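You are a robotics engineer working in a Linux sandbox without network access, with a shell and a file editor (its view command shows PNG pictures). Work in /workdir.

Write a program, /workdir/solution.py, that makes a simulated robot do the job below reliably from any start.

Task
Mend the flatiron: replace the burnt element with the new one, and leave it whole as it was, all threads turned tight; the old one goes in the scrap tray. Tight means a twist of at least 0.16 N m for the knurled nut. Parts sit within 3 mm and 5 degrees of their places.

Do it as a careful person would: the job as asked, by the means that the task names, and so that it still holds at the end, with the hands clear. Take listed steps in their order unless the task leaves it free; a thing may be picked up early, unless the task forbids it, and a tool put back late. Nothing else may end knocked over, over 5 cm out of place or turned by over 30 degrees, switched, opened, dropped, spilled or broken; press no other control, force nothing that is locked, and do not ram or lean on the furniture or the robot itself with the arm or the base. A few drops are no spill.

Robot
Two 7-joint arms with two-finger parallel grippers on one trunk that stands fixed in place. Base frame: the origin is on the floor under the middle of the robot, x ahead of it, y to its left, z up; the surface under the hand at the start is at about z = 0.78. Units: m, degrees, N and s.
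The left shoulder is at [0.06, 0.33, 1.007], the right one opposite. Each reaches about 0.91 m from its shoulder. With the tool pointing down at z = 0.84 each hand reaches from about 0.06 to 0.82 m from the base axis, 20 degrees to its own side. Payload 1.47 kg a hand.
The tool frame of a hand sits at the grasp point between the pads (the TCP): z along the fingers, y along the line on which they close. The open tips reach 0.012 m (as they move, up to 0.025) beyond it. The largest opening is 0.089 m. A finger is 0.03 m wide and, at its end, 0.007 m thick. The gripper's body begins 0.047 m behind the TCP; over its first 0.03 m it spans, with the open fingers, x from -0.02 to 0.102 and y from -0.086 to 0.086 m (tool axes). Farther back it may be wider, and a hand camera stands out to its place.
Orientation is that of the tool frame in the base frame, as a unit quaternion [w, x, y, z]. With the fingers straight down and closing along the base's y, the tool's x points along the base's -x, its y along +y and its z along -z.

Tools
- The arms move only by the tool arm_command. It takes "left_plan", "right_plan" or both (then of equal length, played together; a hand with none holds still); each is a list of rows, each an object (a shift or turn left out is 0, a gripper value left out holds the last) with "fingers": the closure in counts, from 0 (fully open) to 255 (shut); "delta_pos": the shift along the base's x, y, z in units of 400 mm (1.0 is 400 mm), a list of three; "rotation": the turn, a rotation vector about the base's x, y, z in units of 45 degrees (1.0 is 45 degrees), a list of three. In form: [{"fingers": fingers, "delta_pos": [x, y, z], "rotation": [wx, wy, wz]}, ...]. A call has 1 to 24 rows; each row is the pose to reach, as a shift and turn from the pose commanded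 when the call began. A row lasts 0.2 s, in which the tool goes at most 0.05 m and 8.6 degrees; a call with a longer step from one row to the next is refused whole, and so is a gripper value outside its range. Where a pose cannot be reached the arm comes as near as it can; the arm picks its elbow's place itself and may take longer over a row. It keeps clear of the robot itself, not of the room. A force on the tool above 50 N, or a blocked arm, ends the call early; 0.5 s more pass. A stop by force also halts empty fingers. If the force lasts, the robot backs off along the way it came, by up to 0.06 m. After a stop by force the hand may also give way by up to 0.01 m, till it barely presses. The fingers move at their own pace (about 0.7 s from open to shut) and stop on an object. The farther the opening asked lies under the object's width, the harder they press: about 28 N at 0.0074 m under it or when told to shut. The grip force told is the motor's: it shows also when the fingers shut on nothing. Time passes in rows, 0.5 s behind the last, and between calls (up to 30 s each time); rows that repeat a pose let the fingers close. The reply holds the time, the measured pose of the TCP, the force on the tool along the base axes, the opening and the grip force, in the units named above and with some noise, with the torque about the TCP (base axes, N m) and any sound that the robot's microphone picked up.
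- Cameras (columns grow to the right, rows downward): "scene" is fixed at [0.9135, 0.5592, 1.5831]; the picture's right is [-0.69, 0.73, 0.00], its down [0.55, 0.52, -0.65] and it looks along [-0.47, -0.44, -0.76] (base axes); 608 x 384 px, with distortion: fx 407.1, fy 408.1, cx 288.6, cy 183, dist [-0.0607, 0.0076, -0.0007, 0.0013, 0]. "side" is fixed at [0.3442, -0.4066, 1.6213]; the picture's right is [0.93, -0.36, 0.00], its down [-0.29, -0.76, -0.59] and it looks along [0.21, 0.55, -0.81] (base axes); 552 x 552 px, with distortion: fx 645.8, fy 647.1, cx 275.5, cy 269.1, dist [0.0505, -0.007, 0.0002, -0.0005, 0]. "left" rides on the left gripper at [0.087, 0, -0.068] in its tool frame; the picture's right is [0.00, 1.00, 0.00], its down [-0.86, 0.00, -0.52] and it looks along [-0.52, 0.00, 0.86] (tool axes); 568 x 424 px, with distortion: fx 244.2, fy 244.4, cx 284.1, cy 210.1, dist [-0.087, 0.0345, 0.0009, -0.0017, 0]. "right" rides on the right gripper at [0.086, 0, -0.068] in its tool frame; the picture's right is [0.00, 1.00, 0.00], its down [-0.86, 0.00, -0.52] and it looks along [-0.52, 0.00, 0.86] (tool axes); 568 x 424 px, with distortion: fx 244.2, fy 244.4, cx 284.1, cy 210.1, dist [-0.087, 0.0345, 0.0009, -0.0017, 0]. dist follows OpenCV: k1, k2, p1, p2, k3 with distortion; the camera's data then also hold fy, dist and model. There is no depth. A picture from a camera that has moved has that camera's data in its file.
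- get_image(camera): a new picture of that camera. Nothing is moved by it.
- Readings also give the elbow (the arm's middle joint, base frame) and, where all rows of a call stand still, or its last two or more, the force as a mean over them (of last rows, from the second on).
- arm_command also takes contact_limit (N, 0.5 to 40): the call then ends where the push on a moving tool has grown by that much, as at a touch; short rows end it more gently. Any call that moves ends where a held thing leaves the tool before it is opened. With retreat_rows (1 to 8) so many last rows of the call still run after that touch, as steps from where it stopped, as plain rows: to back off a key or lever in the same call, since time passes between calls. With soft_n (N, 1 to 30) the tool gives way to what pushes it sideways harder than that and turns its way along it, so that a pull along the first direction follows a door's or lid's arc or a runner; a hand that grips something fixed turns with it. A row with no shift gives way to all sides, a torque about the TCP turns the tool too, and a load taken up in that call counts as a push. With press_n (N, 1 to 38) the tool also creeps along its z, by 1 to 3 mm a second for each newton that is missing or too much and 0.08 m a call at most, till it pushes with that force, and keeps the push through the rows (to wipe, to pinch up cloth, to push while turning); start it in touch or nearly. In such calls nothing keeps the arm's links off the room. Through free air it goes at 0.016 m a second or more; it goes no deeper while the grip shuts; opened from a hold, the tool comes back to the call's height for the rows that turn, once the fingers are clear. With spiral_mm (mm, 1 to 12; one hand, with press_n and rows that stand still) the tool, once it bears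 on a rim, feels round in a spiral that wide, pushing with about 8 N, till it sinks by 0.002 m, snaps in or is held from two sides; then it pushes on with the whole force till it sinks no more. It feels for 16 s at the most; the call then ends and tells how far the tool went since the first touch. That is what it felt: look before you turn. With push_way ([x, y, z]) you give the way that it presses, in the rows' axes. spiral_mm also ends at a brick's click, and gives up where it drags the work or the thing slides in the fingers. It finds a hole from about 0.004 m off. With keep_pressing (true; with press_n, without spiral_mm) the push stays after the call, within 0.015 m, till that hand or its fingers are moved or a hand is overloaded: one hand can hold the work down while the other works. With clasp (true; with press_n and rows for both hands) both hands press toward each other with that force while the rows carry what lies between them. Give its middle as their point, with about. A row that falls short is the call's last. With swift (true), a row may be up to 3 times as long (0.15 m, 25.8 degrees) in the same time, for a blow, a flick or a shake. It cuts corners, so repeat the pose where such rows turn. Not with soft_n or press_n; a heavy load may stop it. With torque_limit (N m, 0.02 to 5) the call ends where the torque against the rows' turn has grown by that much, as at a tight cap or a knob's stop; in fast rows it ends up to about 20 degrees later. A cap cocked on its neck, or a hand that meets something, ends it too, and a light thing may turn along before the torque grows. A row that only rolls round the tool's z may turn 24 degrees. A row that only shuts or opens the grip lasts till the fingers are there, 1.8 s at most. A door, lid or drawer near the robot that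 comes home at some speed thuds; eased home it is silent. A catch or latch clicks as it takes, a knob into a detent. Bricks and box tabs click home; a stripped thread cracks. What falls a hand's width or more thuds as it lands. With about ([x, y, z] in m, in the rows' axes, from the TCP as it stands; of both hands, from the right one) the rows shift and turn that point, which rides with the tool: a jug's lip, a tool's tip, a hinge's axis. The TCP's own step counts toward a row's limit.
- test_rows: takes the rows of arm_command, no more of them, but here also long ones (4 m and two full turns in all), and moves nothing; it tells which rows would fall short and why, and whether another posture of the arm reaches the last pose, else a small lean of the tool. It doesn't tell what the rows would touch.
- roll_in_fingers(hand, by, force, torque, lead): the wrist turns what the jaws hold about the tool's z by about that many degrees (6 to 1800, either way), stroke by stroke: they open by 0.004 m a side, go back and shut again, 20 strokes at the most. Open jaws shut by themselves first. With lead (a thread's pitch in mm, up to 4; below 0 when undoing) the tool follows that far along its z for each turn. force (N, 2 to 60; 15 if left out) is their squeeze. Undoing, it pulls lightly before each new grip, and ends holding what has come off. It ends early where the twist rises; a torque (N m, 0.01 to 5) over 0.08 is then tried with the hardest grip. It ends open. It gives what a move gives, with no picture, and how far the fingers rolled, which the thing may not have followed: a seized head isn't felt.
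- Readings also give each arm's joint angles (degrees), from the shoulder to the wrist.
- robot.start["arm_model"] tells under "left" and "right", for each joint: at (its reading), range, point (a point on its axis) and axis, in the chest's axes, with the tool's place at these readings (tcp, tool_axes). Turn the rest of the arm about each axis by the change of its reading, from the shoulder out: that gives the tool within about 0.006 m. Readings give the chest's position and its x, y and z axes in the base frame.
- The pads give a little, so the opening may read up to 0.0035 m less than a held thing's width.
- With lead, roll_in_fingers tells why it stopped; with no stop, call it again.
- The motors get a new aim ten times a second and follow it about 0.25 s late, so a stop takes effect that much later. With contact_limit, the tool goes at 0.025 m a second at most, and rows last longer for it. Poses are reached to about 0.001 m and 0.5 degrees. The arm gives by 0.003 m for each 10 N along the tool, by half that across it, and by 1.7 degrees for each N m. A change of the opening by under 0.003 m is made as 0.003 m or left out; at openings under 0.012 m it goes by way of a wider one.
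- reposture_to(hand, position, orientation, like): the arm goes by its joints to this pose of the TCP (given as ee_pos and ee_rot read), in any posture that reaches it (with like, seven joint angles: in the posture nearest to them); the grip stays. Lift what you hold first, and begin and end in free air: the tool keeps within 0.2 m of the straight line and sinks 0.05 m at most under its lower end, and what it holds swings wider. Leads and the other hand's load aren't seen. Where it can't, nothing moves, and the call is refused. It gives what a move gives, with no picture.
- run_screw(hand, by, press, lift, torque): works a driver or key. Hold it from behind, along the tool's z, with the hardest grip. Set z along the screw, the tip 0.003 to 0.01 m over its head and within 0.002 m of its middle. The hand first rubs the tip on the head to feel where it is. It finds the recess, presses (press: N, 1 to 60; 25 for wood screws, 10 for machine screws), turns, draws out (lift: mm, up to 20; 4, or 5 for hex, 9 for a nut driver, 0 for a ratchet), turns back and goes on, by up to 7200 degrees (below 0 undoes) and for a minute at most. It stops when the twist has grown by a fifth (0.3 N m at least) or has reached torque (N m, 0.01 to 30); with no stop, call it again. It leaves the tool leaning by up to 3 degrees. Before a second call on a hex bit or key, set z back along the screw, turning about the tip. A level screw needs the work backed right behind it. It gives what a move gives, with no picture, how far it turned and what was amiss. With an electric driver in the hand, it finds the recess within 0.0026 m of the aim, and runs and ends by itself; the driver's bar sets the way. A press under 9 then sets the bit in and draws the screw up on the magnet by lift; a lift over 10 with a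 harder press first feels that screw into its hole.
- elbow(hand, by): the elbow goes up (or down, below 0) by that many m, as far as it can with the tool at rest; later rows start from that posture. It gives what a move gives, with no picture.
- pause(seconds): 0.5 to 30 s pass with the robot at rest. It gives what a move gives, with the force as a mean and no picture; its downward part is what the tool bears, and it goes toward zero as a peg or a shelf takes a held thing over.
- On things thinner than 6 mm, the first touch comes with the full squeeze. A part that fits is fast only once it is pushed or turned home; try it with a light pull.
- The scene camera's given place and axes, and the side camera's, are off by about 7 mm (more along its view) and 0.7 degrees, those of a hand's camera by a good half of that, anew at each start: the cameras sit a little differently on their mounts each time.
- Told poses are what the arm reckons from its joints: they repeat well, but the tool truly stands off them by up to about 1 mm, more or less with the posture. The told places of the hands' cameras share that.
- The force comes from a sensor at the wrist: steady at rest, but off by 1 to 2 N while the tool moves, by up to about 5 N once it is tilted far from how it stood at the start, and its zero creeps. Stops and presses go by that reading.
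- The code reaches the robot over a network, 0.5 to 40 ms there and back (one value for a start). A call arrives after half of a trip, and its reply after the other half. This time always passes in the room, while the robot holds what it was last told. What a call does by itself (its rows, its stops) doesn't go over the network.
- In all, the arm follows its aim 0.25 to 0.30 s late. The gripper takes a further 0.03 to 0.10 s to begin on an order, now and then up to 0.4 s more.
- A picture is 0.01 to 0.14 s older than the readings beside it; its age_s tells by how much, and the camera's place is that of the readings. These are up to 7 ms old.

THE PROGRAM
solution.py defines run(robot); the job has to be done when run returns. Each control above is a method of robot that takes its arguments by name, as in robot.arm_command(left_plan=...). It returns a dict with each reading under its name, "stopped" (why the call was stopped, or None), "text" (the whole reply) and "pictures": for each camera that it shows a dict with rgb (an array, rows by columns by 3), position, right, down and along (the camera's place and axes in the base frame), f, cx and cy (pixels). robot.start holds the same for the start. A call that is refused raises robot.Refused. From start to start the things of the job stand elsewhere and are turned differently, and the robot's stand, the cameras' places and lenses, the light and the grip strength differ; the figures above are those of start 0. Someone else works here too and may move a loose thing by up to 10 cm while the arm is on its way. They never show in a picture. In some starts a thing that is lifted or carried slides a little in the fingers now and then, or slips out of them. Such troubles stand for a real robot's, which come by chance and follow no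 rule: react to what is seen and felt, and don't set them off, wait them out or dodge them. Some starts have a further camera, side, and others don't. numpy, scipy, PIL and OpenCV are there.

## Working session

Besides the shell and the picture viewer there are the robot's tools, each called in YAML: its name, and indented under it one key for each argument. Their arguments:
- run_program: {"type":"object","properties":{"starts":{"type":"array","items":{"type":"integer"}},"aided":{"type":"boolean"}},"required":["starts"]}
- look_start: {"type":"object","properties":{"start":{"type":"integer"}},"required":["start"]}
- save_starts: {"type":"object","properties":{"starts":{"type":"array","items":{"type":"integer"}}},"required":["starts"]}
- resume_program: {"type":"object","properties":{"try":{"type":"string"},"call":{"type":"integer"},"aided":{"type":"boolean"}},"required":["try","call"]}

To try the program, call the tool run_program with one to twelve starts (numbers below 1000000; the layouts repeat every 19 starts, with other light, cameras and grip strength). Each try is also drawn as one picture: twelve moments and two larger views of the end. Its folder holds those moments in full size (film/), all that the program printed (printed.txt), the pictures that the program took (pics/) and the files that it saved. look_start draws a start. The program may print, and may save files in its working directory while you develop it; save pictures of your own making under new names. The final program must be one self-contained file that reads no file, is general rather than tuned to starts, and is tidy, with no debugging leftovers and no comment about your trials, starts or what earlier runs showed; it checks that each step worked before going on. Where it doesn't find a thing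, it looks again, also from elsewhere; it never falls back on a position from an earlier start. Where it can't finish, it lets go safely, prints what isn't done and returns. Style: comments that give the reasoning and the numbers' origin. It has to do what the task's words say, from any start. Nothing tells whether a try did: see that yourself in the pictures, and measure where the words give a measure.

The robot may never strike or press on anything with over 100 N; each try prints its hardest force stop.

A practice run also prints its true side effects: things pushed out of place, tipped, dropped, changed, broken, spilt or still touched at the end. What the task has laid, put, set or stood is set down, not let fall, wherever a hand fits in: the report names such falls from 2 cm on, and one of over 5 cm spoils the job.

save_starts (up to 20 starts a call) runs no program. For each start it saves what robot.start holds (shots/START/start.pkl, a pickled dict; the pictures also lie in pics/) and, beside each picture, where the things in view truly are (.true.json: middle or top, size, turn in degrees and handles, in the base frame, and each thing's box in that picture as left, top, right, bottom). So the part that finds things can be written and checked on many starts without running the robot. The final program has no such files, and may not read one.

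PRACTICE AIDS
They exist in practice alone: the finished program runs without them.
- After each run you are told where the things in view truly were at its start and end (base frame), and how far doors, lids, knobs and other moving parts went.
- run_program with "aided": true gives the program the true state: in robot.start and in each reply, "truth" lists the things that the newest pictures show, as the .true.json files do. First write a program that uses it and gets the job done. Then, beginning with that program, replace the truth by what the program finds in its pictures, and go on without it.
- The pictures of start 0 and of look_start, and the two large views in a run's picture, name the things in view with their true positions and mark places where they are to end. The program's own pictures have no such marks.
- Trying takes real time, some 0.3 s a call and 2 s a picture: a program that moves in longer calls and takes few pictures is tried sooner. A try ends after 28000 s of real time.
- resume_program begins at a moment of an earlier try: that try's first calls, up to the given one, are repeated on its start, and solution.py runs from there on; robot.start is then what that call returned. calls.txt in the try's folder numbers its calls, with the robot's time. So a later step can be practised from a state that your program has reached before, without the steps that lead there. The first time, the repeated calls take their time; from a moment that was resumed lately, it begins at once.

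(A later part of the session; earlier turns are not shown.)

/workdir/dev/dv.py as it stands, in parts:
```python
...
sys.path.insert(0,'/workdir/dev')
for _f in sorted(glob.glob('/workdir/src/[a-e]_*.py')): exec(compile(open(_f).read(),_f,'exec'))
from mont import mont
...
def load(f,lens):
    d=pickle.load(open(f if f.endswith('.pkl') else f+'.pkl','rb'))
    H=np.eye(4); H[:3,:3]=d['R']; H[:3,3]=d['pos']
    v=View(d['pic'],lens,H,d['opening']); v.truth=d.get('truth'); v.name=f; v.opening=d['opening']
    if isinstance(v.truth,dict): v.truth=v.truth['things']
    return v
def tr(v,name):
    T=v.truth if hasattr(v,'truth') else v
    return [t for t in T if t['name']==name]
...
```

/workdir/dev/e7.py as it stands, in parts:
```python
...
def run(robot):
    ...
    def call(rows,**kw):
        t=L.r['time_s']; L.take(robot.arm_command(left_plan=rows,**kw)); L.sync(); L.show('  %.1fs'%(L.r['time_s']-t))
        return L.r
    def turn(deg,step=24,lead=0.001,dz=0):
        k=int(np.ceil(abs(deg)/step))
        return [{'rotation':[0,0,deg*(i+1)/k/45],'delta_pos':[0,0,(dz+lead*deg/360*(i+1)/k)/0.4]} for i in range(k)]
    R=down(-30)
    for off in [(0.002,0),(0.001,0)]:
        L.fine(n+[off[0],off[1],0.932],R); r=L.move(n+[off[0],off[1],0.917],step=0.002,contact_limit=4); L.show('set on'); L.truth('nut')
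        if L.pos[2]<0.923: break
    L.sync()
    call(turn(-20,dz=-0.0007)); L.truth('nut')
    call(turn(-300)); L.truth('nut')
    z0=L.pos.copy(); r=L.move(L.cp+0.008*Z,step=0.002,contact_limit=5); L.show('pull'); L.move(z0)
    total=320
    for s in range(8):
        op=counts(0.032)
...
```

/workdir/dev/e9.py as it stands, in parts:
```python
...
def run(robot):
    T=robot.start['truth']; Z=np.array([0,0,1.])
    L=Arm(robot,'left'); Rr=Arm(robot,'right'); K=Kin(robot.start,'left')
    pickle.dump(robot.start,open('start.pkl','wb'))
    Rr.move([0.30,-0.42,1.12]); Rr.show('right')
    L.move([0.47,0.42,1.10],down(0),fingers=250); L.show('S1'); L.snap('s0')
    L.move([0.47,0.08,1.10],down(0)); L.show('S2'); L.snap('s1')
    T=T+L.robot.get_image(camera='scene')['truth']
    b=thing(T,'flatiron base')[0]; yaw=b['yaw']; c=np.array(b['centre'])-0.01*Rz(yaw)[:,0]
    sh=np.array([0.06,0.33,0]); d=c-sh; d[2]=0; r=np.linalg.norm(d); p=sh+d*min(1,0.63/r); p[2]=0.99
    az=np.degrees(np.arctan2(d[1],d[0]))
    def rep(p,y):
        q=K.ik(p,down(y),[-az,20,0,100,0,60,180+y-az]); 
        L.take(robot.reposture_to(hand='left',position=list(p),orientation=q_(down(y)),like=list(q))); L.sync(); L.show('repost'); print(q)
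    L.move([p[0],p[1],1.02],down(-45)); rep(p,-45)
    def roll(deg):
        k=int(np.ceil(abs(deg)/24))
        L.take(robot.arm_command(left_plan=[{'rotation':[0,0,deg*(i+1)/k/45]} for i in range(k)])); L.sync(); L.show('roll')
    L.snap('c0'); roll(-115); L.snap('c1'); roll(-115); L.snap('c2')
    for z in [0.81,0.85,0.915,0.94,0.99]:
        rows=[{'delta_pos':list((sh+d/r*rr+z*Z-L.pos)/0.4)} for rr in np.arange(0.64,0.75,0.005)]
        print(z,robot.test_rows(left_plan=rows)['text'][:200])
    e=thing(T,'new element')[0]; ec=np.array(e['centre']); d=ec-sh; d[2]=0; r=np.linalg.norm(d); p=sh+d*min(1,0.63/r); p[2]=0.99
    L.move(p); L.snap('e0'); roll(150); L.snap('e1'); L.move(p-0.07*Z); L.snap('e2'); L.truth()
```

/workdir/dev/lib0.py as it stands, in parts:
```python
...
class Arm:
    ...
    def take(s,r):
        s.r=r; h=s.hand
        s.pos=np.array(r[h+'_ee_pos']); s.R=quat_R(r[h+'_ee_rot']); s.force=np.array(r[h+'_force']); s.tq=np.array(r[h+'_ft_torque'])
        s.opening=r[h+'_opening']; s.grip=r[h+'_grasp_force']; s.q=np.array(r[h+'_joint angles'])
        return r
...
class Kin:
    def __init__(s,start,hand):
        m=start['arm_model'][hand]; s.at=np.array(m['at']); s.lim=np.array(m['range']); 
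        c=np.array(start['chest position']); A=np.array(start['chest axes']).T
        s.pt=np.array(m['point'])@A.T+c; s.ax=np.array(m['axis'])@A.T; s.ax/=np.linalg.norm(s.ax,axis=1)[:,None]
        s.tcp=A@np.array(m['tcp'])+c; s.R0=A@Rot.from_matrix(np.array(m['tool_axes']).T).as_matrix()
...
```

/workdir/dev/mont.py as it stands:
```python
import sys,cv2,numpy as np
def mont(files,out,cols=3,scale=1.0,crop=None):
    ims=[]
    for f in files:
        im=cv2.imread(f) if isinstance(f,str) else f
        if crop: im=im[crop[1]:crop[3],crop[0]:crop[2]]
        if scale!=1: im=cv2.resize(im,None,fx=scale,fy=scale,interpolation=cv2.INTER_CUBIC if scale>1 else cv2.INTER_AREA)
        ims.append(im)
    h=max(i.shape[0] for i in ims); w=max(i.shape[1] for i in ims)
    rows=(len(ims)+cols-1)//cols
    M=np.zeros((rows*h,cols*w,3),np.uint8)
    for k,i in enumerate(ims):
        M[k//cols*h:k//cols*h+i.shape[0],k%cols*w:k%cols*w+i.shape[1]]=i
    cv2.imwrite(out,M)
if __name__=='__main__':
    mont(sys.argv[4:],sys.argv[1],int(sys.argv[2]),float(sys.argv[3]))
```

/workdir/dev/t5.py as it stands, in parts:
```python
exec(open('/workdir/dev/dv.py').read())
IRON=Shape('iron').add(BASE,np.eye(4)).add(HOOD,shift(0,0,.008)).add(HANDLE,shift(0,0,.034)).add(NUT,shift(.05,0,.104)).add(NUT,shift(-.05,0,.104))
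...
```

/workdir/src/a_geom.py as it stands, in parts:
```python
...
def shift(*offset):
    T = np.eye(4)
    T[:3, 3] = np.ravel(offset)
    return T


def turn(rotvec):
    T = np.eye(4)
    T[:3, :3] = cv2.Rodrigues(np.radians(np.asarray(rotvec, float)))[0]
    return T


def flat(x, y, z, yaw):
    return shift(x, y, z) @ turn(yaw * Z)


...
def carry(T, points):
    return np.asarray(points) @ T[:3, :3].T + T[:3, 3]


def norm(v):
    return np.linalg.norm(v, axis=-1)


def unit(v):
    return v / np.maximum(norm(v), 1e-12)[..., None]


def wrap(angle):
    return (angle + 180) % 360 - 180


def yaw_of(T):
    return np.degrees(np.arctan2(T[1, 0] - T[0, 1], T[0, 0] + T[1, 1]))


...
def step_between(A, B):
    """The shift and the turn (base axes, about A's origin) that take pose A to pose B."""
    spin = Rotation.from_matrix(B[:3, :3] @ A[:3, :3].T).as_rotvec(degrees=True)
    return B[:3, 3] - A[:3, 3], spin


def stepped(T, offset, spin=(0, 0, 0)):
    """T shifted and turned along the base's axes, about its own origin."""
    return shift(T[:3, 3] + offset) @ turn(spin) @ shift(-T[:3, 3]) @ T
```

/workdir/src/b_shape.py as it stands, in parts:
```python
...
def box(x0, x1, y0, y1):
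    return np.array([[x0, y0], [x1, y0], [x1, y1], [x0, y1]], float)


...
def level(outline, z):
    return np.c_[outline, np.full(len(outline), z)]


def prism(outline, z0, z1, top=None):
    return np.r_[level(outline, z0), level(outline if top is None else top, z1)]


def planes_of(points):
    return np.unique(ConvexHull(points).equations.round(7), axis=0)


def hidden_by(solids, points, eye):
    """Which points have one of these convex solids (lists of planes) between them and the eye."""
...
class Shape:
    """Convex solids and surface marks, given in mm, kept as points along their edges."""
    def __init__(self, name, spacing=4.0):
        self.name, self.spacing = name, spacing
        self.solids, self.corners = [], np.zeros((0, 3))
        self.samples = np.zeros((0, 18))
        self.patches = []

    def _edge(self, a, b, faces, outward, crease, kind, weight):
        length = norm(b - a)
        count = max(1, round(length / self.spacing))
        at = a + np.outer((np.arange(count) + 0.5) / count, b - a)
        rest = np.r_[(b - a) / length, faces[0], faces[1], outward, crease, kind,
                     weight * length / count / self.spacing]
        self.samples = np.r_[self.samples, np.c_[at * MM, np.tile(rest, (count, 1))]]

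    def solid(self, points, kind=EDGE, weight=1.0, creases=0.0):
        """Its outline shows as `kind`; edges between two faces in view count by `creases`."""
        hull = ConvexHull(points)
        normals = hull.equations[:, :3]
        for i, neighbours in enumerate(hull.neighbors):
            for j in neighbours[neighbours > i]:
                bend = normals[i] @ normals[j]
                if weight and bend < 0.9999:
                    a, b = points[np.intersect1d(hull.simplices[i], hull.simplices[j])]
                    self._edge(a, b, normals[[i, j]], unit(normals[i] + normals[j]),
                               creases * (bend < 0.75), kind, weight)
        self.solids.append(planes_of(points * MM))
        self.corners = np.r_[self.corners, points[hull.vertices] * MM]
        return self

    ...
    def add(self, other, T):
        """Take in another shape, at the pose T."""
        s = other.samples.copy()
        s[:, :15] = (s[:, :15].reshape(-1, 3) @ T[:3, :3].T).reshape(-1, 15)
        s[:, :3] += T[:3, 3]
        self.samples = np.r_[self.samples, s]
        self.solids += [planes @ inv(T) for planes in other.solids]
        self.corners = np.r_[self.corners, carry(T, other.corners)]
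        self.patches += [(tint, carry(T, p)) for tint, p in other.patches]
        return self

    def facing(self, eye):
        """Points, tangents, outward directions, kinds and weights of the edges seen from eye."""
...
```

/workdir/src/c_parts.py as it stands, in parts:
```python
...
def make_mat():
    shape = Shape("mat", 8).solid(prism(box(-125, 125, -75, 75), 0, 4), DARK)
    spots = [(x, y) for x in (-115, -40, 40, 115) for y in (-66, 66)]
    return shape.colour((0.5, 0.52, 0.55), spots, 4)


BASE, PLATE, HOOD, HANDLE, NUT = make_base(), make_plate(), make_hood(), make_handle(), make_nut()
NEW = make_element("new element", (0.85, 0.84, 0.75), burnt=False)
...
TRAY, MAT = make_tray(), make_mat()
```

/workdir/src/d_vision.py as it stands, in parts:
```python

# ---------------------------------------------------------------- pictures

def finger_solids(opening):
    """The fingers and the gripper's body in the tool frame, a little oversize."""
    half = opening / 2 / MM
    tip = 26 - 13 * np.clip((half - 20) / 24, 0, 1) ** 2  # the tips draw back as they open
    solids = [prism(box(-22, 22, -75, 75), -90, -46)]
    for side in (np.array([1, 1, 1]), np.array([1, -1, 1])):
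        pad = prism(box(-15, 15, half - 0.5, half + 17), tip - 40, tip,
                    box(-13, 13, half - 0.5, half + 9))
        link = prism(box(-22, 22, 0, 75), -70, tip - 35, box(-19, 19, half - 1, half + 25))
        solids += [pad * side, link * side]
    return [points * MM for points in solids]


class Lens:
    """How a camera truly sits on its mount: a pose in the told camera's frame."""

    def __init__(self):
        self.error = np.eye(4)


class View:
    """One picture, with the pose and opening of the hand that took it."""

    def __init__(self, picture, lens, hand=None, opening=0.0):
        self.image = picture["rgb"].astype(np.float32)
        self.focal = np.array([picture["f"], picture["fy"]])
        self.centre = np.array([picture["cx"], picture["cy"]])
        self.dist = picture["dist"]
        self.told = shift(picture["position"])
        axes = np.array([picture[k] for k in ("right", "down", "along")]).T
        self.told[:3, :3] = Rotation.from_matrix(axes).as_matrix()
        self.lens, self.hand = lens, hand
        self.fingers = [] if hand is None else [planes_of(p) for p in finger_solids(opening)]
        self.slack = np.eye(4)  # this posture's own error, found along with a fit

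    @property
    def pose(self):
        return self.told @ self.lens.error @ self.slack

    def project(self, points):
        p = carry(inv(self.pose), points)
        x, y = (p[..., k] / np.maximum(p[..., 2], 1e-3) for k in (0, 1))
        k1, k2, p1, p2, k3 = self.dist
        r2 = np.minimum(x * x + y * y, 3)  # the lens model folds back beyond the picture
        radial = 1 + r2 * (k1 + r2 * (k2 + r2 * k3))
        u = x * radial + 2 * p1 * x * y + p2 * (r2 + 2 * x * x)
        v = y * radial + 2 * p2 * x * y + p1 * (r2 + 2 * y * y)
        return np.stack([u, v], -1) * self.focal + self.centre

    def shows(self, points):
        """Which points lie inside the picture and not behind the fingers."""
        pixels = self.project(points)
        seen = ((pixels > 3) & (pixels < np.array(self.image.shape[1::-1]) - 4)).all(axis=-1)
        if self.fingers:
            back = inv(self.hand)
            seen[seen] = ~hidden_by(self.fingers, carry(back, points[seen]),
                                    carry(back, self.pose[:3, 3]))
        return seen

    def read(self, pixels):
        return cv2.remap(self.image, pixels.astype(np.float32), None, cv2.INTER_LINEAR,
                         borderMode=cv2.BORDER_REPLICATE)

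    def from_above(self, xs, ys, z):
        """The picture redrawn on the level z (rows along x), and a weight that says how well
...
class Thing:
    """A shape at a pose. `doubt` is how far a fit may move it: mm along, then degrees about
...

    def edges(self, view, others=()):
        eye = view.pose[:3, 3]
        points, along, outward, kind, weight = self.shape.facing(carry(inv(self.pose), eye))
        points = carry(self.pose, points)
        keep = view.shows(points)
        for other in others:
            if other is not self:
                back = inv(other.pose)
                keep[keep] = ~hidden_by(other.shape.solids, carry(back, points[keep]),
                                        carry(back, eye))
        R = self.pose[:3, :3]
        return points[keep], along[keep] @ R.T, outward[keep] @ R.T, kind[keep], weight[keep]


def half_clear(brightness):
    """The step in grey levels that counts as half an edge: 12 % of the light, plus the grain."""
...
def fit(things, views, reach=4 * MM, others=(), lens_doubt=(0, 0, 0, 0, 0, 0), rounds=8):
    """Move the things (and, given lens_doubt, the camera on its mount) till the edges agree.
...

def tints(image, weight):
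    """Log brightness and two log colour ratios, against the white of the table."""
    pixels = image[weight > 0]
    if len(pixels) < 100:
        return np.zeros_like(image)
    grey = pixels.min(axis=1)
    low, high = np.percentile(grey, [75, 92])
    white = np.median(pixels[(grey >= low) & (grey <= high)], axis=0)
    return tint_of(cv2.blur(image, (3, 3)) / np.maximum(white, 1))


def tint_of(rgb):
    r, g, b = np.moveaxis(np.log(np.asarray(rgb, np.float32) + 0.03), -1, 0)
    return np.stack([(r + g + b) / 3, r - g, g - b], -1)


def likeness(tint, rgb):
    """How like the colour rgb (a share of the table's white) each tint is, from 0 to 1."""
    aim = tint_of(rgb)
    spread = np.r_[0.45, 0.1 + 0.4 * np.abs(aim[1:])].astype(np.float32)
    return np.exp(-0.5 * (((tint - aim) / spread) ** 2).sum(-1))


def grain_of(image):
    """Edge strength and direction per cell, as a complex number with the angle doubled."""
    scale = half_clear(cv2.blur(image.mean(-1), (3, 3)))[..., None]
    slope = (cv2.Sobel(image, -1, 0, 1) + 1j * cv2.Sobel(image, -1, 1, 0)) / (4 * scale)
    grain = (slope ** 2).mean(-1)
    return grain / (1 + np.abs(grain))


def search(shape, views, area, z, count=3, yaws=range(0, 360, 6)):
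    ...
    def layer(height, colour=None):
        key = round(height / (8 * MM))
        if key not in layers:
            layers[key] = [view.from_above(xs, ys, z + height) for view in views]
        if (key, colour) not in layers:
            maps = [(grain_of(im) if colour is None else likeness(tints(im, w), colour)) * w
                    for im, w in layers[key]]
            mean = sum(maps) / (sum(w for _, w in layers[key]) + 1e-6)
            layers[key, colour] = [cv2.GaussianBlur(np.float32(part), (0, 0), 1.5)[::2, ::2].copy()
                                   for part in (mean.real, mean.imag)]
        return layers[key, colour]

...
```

```bash
cd /workdir; python3 - <<'E'
s=open('src/b_shape.py').read()
s=s.replace("self.solids, self.corners = [], np.zeros((0, 3))","self.solids, self.hulls = [], []")
s=s.replace("        self.corners = np.r_[self.corners, points[hull.vertices] * MM]\n","        self.hulls.append(points[hull.vertices] * MM)\n")
s=s.replace("        self.corners = np.r_[self.corners, carry(T, other.corners)]\n","        self.hulls += [carry(T, points) for points in other.hulls]\n")
s=s.replace('''    def _edge(self''','''    @property
    def corners(self):
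        return np.concatenate(self.hulls)

    def _edge(self''')
open('src/b_shape.py','w').write(s)
s=open('src/c_parts.py').read()
s=s.replace('box(-125, 125, -75, 75)','box(-124.7, 124.7, -74.7, 74.7)')
open('src/c_parts.py','w').write(s)
s=open('src/d_vision.py').read()
a=s.index('def tints('); b=s.index('def tint_of')
s=s[:a]+s[b:]
s=s.replace('''def likeness(tint, rgb):
    """How like the colour rgb (a share of the table's white) each tint is, from 0 to 1."""
    aim = tint_of(rgb)
    spread = np.r_[0.45, 0.1 + 0.4 * np.abs(aim[1:])].astype(np.float32)
    return np.exp(-0.5 * (((tint - aim) / spread) ** 2).sum(-1))
''','''def likeness(rgb, colour):
    """How like a colour these pixels are, from 0 to 1. Brightness counts for less than hue,
    since shade and sheen change it."""
    aim = tint_of(colour)
    spread = np.r_[0.45, 0.1 + 0.4 * np.abs(aim[1:])].astype(np.float32)
    return np.exp(-0.5 * (((tint_of(rgb) - aim) / spread) ** 2).sum(-1))
''')
s=s.replace('''def tint_of(rgb):
''','''def tint_of(rgb):
    """Log brightness and two log colour ratios."""
''')
s=s.replace('''            maps = [(grain_of(im) if colour is None else likeness(tints(im, w), colour)) * w
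                    for im, w in layers[key]]
''','''            maps = [w * (likeness(cv2.blur(im, (3, 3)) / view.white, colour) if colour else grain_of(im))
                    for view, (im, w) in zip(views, layers[key])]
''')
s=s.replace('''        self.focal =''','''        pixels = self.image[::4, ::4].reshape(-1, 3)
        order = np.argsort(pixels.min(axis=1))
        # The table is the largest bright, colourless thing in view; glints lie above it.
        self.white = np.median(pixels[order[len(order) * 75 // 100:len(order) * 92 // 100]], axis=0) + 1
        self.focal =''')
s=s.replace('''    def edges(self, view, others=()):
        eye = view.pose[:3, 3]
        points, along, outward, kind, weight = self.shape.facing(carry(inv(self.pose), eye))
        points = carry(self.pose, points)
        keep = view.shows(points)
        for other in others:
            if other is not self:
                back = inv(other.pose)
                keep[keep] = ~hidden_by(other.shape.solids, carry(back, points[keep]),
                                        carry(back, eye))
        R = self.pose[:3, :3]
        return points[keep], along[keep] @ R.T, outward[keep] @ R.T, kind[keep], weight[keep]
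''','''    def edges(self, view, others=()):
        points, along, outward, kind, weight = self.shape.facing(carry(inv(self.pose), view.pose[:3, 3]))
        points, R = carry(self.pose, points), self.pose[:3, :3]
        keep = view.shows(points, [other for other in others if other is not self])
        return points[keep], along[keep] @ R.T, outward[keep] @ R.T, kind[keep], weight[keep]

    def tone(self, views, others=()):
        """How well its colours agree with the pictures, from 0 to 1."""
        colours, points = zip(*self.shape.patches)
        points, agreed = carry(self.pose, points), []
        for view in views:
            pixels = view.read(view.project(points)[None])[0] / view.white
            agreed += [likeness(pixels[k], colours[k]) for k in np.flatnonzero(view.shows(points, [self, *others]))]
        return float(np.mean(agreed)) if agreed else 0.5
''')
s=s.replace('''    def shows(self, points):
        """Which points lie inside the picture and not behind the fingers."""''','''    def shows(self, points, things=()):
        """Which points lie inside the picture, and neither behind the fingers nor these things."""''')
s=s.replace('''        if self.fingers:
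            back = inv(self.hand)
            seen[seen] = ~hidden_by(self.fingers, carry(back, points[seen]),
                                    carry(back, self.pose[:3, 3]))
''','''        for solids, pose in [(self.fingers, self.hand)] + [(t.shape.solids, t.pose) for t in things]:
            back = inv(pose)
            seen[seen] = ~hidden_by(solids, carry(back, points[seen]), carry(back, self.pose[:3, 3]))
''')
s=s.replace("def __init__(self, picture, lens, hand=None, opening=0.0):","def __init__(self, picture, lens, hand, opening):")
s=s.replace("self.fingers = [] if hand is None else [planes_of(p) for p in finger_solids(opening)]","self.fingers = [planes_of(points) for points in finger_solids(opening)]")
a=s.index('def finger_solids'); b=s.index('class Lens')
s=s[:a]+'''def finger_solids(opening):
    """The fingers and the gripper's body in the hand's frame, a little oversize."""
    half = opening / 2 / MM
    tip = 13 * np.clip((half - 20) / 24, 0, 1) ** 2 - 26  # the tips draw back as they open
    solids = [prism(box(-22, 22, -75, 75), 46, 90)]
    for side in (np.array([1, 1, 1]), np.array([1, -1, 1])):
        pad = prism(box(-13, 13, half - 0.5, half + 9), tip, tip + 40, box(-15, 15, half - 0.5, half + 17))
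        link = prism(box(-19, 19, half - 1, half + 25), tip + 35, 70, box(-22, 22, 0, 75))
        solids += [pad * side, link * side]
    return [points * MM for points in solids]


'''+s[b:]
s+='''
def best_fit(shape, guesses, doubt, views, others=(), reach=4 * MM):
    """The best of the fits from these guesses, and from around it: like edges side by side
    (the element's wires, a rim and its shadow) can catch a single fit."""
    def attempt(pose):
        return fit([Thing(shape, pose, doubt)], views, reach, others)

    def merit(thing):
        return thing.score * (0.5 + thing.tone(views, others)) * min(1, thing.seen / 15)

    best = max(map(attempt, guesses), key=merit)
    nudges = [shift(s[:3] * MM) @ turn(s[3:]) for s in np.r_[np.diag(doubt), -np.diag(doubt)]
              if np.abs(s).max() >= 3]
    for _ in range(3):
        rival = max([attempt(best.pose @ nudge) for nudge in nudges], key=merit, default=best)
        if merit(rival) < merit(best) + 0.02:
            break
        best = rival
    return best

'''
open('src/d_vision.py','w').write(s)
s=open('dev/dv.py').read()
s=s.replace("H[:3,3]=d['pos']\n","H[:3,3]=d['pos']; H=H@turn(180*X)\n").replace("[a-e]_*.py","[a-g]_*.py")
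open('dev/dv.py','w').write(s)
E
cat > src/e_hand.py <<'E'

# ---------------------------------------------------------------- the arm
# A hand's frame is the tool frame turned over: z up the wrist, x toward the camera. At the
# identity the fingers point down, so a hand that holds a part upright shares its axes.

TURN_OVER = turn(180 * X)
TIPS = 25 * MM       # how far the nearly shut fingers reach below the TCP
SPARE = 12 * MM      # reach kept in hand, since a stretched arm follows badly
ROLL_END = 160       # the wrist rolls 175 degrees either way


class Trouble(Exception):
    """A step did not work out."""


class Slipped(Trouble):
    """The held part has left the fingers."""


class Hand:
    def __init__(self, robot, side):
        self.robot, self.side, self.lens = robot, side, Lens()
        first_joint = robot.start["arm_model"][side]["point"][0]
        self.shoulder = robot.start["chest position"] + np.array(first_joint) @ robot.start["chest axes"]
        self.note(robot.start)

    def note(self, reply):
        """Keep the readings of a reply; tells whether the call ran to its end."""
        w, x, y, z = reply[self.side + "_ee_rot"]
        tool = shift(reply[self.side + "_ee_pos"])
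        tool[:3, :3] = Rotation.from_quat([x, y, z, w]).as_matrix()
        self.pose = tool @ TURN_OVER
        self.twist = reply[self.side + "_ft_torque"][2]
        self.opening = reply[self.side + "_opening"]
        self.stopped = reply.get("stopped")
        if self.stopped and "left the tool" in self.stopped:
            raise Slipped("it slipped out of the fingers")
        return not self.stopped

    def look(self):
        reply = self.robot.get_image(camera=self.side)
        self.note(reply)
        return View(reply["pictures"][self.side], self.lens, self.pose, self.opening)

    def bearing(self, point):
        return np.degrees(np.arctan2(point[1] - self.shoulder[1], point[0] - self.shoulder[0]))

    def spare(self, poses):
        """How much farther the arm could stretch. From the arm model: the wrist lies 0.247 up the
        tool and 0.076 off its axis, and at most 0.649 from the shoulder."""
        up = poses[..., :3, 2]
        span = poses[..., :3, 3] + 0.247 * up - self.shoulder
        along = (span * up).sum(-1)
        return 0.649 - np.hypot(along, norm(span - along[..., None] * up) - 0.076)

    def roll_at(self, poses):
        """The wrist's roll at these poses, with the elbow straight up."""
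        offset = poses[..., :2, 3] - self.shoulder[:2]
        yaw = np.arctan2(poses[..., 1, 0], poses[..., 0, 0])
        return wrap(np.degrees(yaw - np.arctan2(offset[..., 1], offset[..., 0])))

    def reaches(self, poses):
        return (self.spare(poses) >= SPARE) & (np.abs(self.roll_at(poses)) <= ROLL_END + 1)

    def nearest(self, pose):
        """The pose, drawn in toward the shoulder till it is in reach."""
        inward = unit((self.shoulder - pose[:3, 3]) * [1, 1, 0])
        for _ in range(150):
            if self.spare(pose) >= SPARE:
                break
            pose = stepped(pose, 2 * MM * inward)
        return pose

    def play(self, rows, **limits):
        return self.note(self.robot.arm_command(**{self.side + "_plan": rows}, **limits))

    def slide(self, target, touch=None, step=0.04):
        """Go straight to a pose; with `touch` (N), slowly, and only till it pushes that hard."""
        limits = {"contact_limit": touch} if touch else {}
        while True:
            offset, spin = step_between(self.pose, target)
            count = int(max(norm(offset) / (min(step, 5 * MM) if touch else step), norm(spin) / 8)) + 1
            rows = [{"delta_pos": list(offset * k / count / 0.4), "rotation": list(spin * k / count / 45)}
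                    for k in range(1, count + 1)]
            if count < 24:
                return self.play(rows + rows[-1:], **limits)
            if not self.play(rows[:22], **limits):
                return False

    def rise(self, height, **options):
        return self.slide(stepped(self.pose, height * Z), **options)

    def settle(self, target, points, touch=None):
        """Correct the arm's lag till these points of the hand's frame are within 0.3 mm sideways."""
        for _ in range(4):
            if not self.slide(target, touch):
                return False
            if norm((carry(self.pose, points) - carry(target, points))[:, :2]).max() < 0.3 * MM:
                break
        return True

    def swing(self, target):
        """Go to a pose by the joints, elbow up. Between two such postures the tool never sags,
        and the elbow cannot wander as it does over many straight moves."""
        x, y, z, w = Rotation.from_matrix((target @ TURN_OVER)[:3, :3]).as_quat()
        out = norm((target[:3, 3] - self.shoulder)[:2]) - 0.55
        like = [-self.bearing(target[:3, 3]), 16 + 220 * out, 0, 97 - 300 * out, 0, 68 + 90 * out,
                np.clip(self.roll_at(target), -170, 170)]
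        if not self.note(self.robot.reposture_to(hand=self.side, position=list(target[:3, 3]),
                                                 orientation=[w, x, y, z], like=like)):
            raise Trouble("the arm was stopped on its way")

    @staticmethod
    def counts(opening):
        """The fingers' order for an opening; 0 is shut, which also presses hardest."""
        return float(np.clip(252.5 - 2820 * opening, 0, 255)) if opening else 255

    def fingers(self, opening):
        self.play([{"fingers": self.counts(opening)}] * 2)

    def roll(self, angle, opening, offset=(0, 0, 0), pace=24, **limits):
        """Set the fingers, then turn about the upright while shifting by `offset`."""
        count = int(np.ceil(abs(angle) / pace))
        return self.play([{"fingers": self.counts(opening), "rotation": [0, 0, angle * k / count / 45],
                           "delta_pos": list(np.array(offset) * k / count / 0.4)}
                          for k in range(count + 1)], **limits)

E
cat > src/f_table.py <<'E'

# ---------------------------------------------------------------- room on the table

TABLE = 0.78
WORK_AREA = (0.33, 0.93, -0.42, 0.72)
DEPTH = 0.28  # the strip behind the front edge that the job's things use; clutter stands beyond


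def lattice(x0, x1, y0, y1, z):
    xs, ys = (np.linspace(a, b, int((b - a) / 14) + 2) for a, b in ((x0, x1), (y0, y1)))
    return np.stack(np.meshgrid(xs, ys, [z]), -1).reshape(-1, 3) * MM


# The hand's underside, half open: finger tips, knuckles, body, camera.
UNDERSIDE = np.r_[lattice(-15, 15, -38, 38, -23), lattice(-22, 22, -60, 60, 8),
                  lattice(-25, 25, -80, 80, 40), lattice(-40, 110, -40, 40, 45)]


class Table:
    """Where the table is bare, as a grid seen from above."""
    CELL = 2.5 * MM

    def __init__(self, views, mat, element):
        self.xs, self.ys = (WORK_AREA[k] + self.CELL * np.arange(
            2 * int((WORK_AREA[k + 1] - WORK_AREA[k]) / self.CELL / 2)) for k in (0, 2))
        layers = [(image / view.white, weight) for view in views
                  for image, weight in [view.from_above(self.xs, self.ys, TABLE)]]
        # Tall things hide the table from some sides, so one clear sight of it is enough.
        # The median takes out the seams and veins of the top.
        self.bare = np.any([(likeness(cv2.medianBlur(image, 5), (0.95, 0.95, 0.95)) > 0.55) & (weight > 1.5)
                            for image, weight in layers], axis=0)
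        greys = np.array([np.where(weight > 0, image.mean(-1), np.nan) for image, weight in layers])
        mat_front = carry(mat.pose, mat.shape.corners)[:, 0].min()
        middle = np.abs(self.ys - mat.pose[1, 3] - 0.1) < 0.3
        self.front = self.rim(greys[:, :, middle], self.xs, self.xs < mat_front + 0.02, 1)
        strip = (self.xs > self.front) & (self.xs < self.front + DEPTH)
        self.left = self.rim(greys[:, strip].transpose(0, 2, 1), self.ys, self.ys > element.pose[1, 3] + 0.03, -1)
        self.bare[self.xs > self.front + DEPTH] = False

    @staticmethod
    def rim(greys, positions, allowed, inward):
        """The straight line across the first axis where the views agree that the bright top ends."""
        steps = inward * np.log((greys[:, 4:] + 0.05) / (greys[:, :-4] + 0.05))
        seen = np.isfinite(steps)
        strength = np.clip(np.nan_to_num(steps), -0.15, 0.15).sum((0, 2)) / (seen.sum((0, 2)) + 100)
        return positions[2:-2][np.argmax(np.where(allowed[2:-2], cv2.blur(strength, (1, 3)).ravel(), -1))]

    def cells(self, points):
        index = np.round((points[..., :2] - [self.xs[0], self.ys[0]]) / self.CELL).astype(int)
        return np.clip(index, 0, np.array(self.bare.shape) - 1)

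    def at(self, grid, points):
        index = self.cells(points)
        return grid[index[..., 0], index[..., 1]]

    def heights(self, things, margin=0.0):
        """The tops of these things, spread sideways by the margin."""
        grid = np.zeros(self.bare.shape, np.float32)
        hulls = [carry(thing.pose, points) for thing in things for points in thing.shape.hulls]
        for points in sorted(hulls, key=lambda p: p[:, 2].max()):
            outline = cv2.convexHull(self.cells(points)[:, ::-1].astype(np.int32))
            cv2.fillConvexPoly(grid, outline, float(points[:, 2].max()))
        width = 2 * round(margin / self.CELL) + 1
        return cv2.dilate(grid, cv2.getStructuringElement(cv2.MORPH_ELLIPSE, (width, width)))

    def clears(self, hand_poses, heights):
        """Whether the hand stays above these heights, for each of its poses."""
        points = np.einsum("...ij,nj->...ni", hand_poses[..., :3, :3], UNDERSIDE) + hand_poses[..., None, :3, 3]
        return (points[..., 2] > self.at(heights, points)).all(axis=-1)

    def spots(self, part, hand, things, home, gap, overhang):
        """Poses on the bare table for a part, handiest first: `gap` from all things, at most
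        `overhang` over the edge, in reach, and with room for the hand."""
        outside = (self.xs < self.front + 0.01)[:, None] | (self.ys > self.left - 0.01)
        free = (self.bare | outside) & (self.heights(things) == 0)
        room = cv2.distanceTransform(free.astype(np.uint8), cv2.DIST_L2, 3) * self.CELL
        corners = part.shape.corners[:, :2]
        outline = corners[ConvexHull(corners).vertices]
        rim = np.concatenate([np.linspace(a, b, int(norm(b - a) / 0.012) + 1, endpoint=False)
                              for a, b in zip(outline, np.roll(outline, -1, axis=0))])
        footprint = level(np.r_[rim, rim * 0.5], 0)
        places = np.stack(np.meshgrid(self.xs[::3], self.ys[::3], [TABLE]), -1).reshape(-1, 3)
        places = places[(self.at(room, places) > gap) & (places[:, 0] > self.front + 0.025)
                        & (places[:, 1] < self.left - 0.025)]
        heights, poses, costs = self.heights(things, 8 * MM), [], []
        for yaw in range(0, 360, 10):
            points = places[:, None] + carry(turn(yaw * Z), footprint)
            space = self.at(room, points).min(axis=1)
            over = np.maximum(self.front - points[..., 0].min(1), points[..., 1].max(1) - self.left)
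            good = np.flatnonzero((space >= gap) & (over <= overhang))
            T = np.tile(turn(yaw * Z), (len(good), 1, 1))
            T[:, :3, 3] = places[good]
            high = T @ part.grip
            high[:, 2, 3] = part.carry_height
            usable = hand.reaches(high) & self.clears(T @ part.grip, heights)
            poses.append(T[usable])
            costs.append((norm(places[good] - home[:3, 3]) + 0.0005 * abs(wrap(yaw - yaw_of(home)))
                          - 4 * np.minimum(space[good], 0.02) + 4 * np.maximum(over[good], -0.02))[usable])
        return np.concatenate(poses)[np.argsort(np.concatenate(costs))]

    def plan(self, parts, hand, things, home, needed):
        """A spot for each part, such that the hand also keeps room at the `needed` poses."""
        for gap, overhang in ((14, -10), (10, 0), (8, 15), (6, 30), (3, 45)):
            for skip in (0, 0.15, 0.4, 0.7, 0.95):  # if the first part's spot blocks the rest, vary it
                placed, reserved = [], list(needed)
                for part in parts:
                    steady = part.shape in (HOOD, PLATE)  # these are broad enough to overhang
                    options = self.spots(part, hand, [*things, *placed], home, gap * MM,
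                                         (overhang if steady else -8) * MM)
                    options = options[0 if placed else int(skip * len(options)):]
                    for pose in options[::len(options) // 150 + 1]:
                        thing = Thing(part.shape, pose)
                        if self.clears(np.array(reserved), self.heights([thing], 8 * MM)).all():
                            placed.append(thing)
                            reserved.append(pose @ part.grip)
                            break
                    else:
                        break
                if len(placed) == len(parts):
                    return [thing.pose for thing in placed]
                if not placed:
                    break
        raise Trouble("there is no room on the table for the parts")

E
cat > dev/t7.py <<'E'
exec(open('/workdir/dev/dv.py').read())
IRON=Shape('iron').add(BASE,np.eye(4)).add(HOOD,shift(0,0,.008)).add(HANDLE,shift(0,0,.034)).add(NUT,shift(.05,0,.104)).add(NUT,shift(-.05,0,.104))
L=pickle.load(open('v/lens.pkl','rb')); ims=[]
class P:
    def __init__(s,shape,z,h): s.shape=shape; s.grip=shift(0,0,z); s.carry_height=h
parts=[P(HOOD,.054,.976),P(PLATE,.0345,.957),P(HANDLE,.074,.996),P(NUT,.0275,.95),P(NUT,.0275,.95)]
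class R: pass
for s in L:
    lens=Lens(); lens.error=L[s]; R.start=pickle.load(open('runs/010_start%d/start.pkl'%s,'rb')); hand=Hand(R,'left')
    V=[load('runs/010_start%d/%s'%(s,n),lens) for n in ('s0','s1','c0','c1','c2','e0','e1')]
    T=sum([v.truth for v in V],[]); g=lambda n,z,dx=0:flat(*tr(T,n)[0]['centre'][:2],z,tr(T,n)[0]['yaw'])@shift(dx,0,0)
    mat=Thing(MAT,g('flatiron base',.78)); iron=Thing(IRON,g('flatiron base',.784,-.01)); tray=Thing(TRAY,g('scrap tray',.78)); el=Thing(NEW,g('new element',.795,-.009))
    t0=time.time(); tb=Table(V,mat,el); t1=time.time()-t0
    need=[iron.pose@shift(-.08,0,.038),el.pose@shift(-.08,0,.03),tray.pose@shift(-.09,0,.034)]
    try: spots=tb.plan(parts,hand,[mat,iron,tray,el],iron.pose,need)
    except Trouble as e: print(e); spots=[]
    cup=tr(T,'plastic cup')
    print(s,'%.1f %.1f'%(t1,time.time()-t0),'front %.3f left %.3f'%(tb.front,tb.left),cup and (cup[0]['centre'][0]-.35,cup[0]['centre'][1]+.08),'spare',hand.spare(np.array(need)).round(3))
    A=[v.from_above(tb.xs,tb.ys,.78) for v in V]; im=(sum(i*w[...,None]**2 for i,w in A)/(sum(w**2 for i,w in A)[...,None]+1e-6)).astype(np.uint8)[...,::-1].copy()
    im[~tb.bare]//=2; im[tb.heights([Thing(p.shape,q) for p,q in zip(parts,spots)])>0]=(0,200,0)
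    i,j=tb.cells(np.array([tb.front,tb.left])); im[i]=(255,0,0); im[:,j]=(255,0,0)
    ims.append(im[::-1,::-1])
mont(ims,'v/m1.png',3,1.3)
E
python3 dev/t7.py
```

```text
1 0.3 3.5 front 0.480 left 0.648 (0.48, 0.6499999999999999) spare [0.125 0.104 0.073]
2 0.3 3.8 front 0.530 left 0.650 (0.53, 0.6499999999999999) spare [ 0.045 -0.034  0.004]
3 0.2 2.7 front 0.427 left 0.598 (0.43000000000000005, 0.6) spare [0.145 0.19  0.091]
5 0.3 5.5 front 0.480 left 0.598 (0.48, 0.6) spare [0.173 0.204 0.001]
6 0.3 6.6 front 0.580 left 0.603 (0.5800000000000001, 0.6) spare [ 0.044 -0.017 -0.063]
9 0.3 6.2 front 0.430 left 0.650 (0.43000000000000005, 0.6499999999999999) spare [0.222 0.177 0.133]
there is no room on the table for the parts
10 0.2 10.0 front 0.580 left 0.550 (0.5800000000000001, 0.5499999999999999) spare [ 0.079  0.004 -0.084]
11 0.3 3.0 front 0.427 left 0.550 (0.43000000000000005, 0.5499999999999999) spare [0.233 0.068 0.034]
13 0.2 3.0 front 0.432 left 0.552 (0.43000000000000005, 0.5499999999999999) spare [0.16  0.192 0.054]
14 0.2 4.3 front 0.432 left 0.650 (0.43000000000000005, 0.6499999999999999) spare [0.202 0.092 0.08 ]
16 0.2 8.7 front 0.380 left 0.600 (0.38, 0.6) spare [0.256 0.297 0.116]
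17 0.2 4.3 front 0.530 left 0.698 (0.53, 0.7) spare [0.116 0.136 0.059]
```

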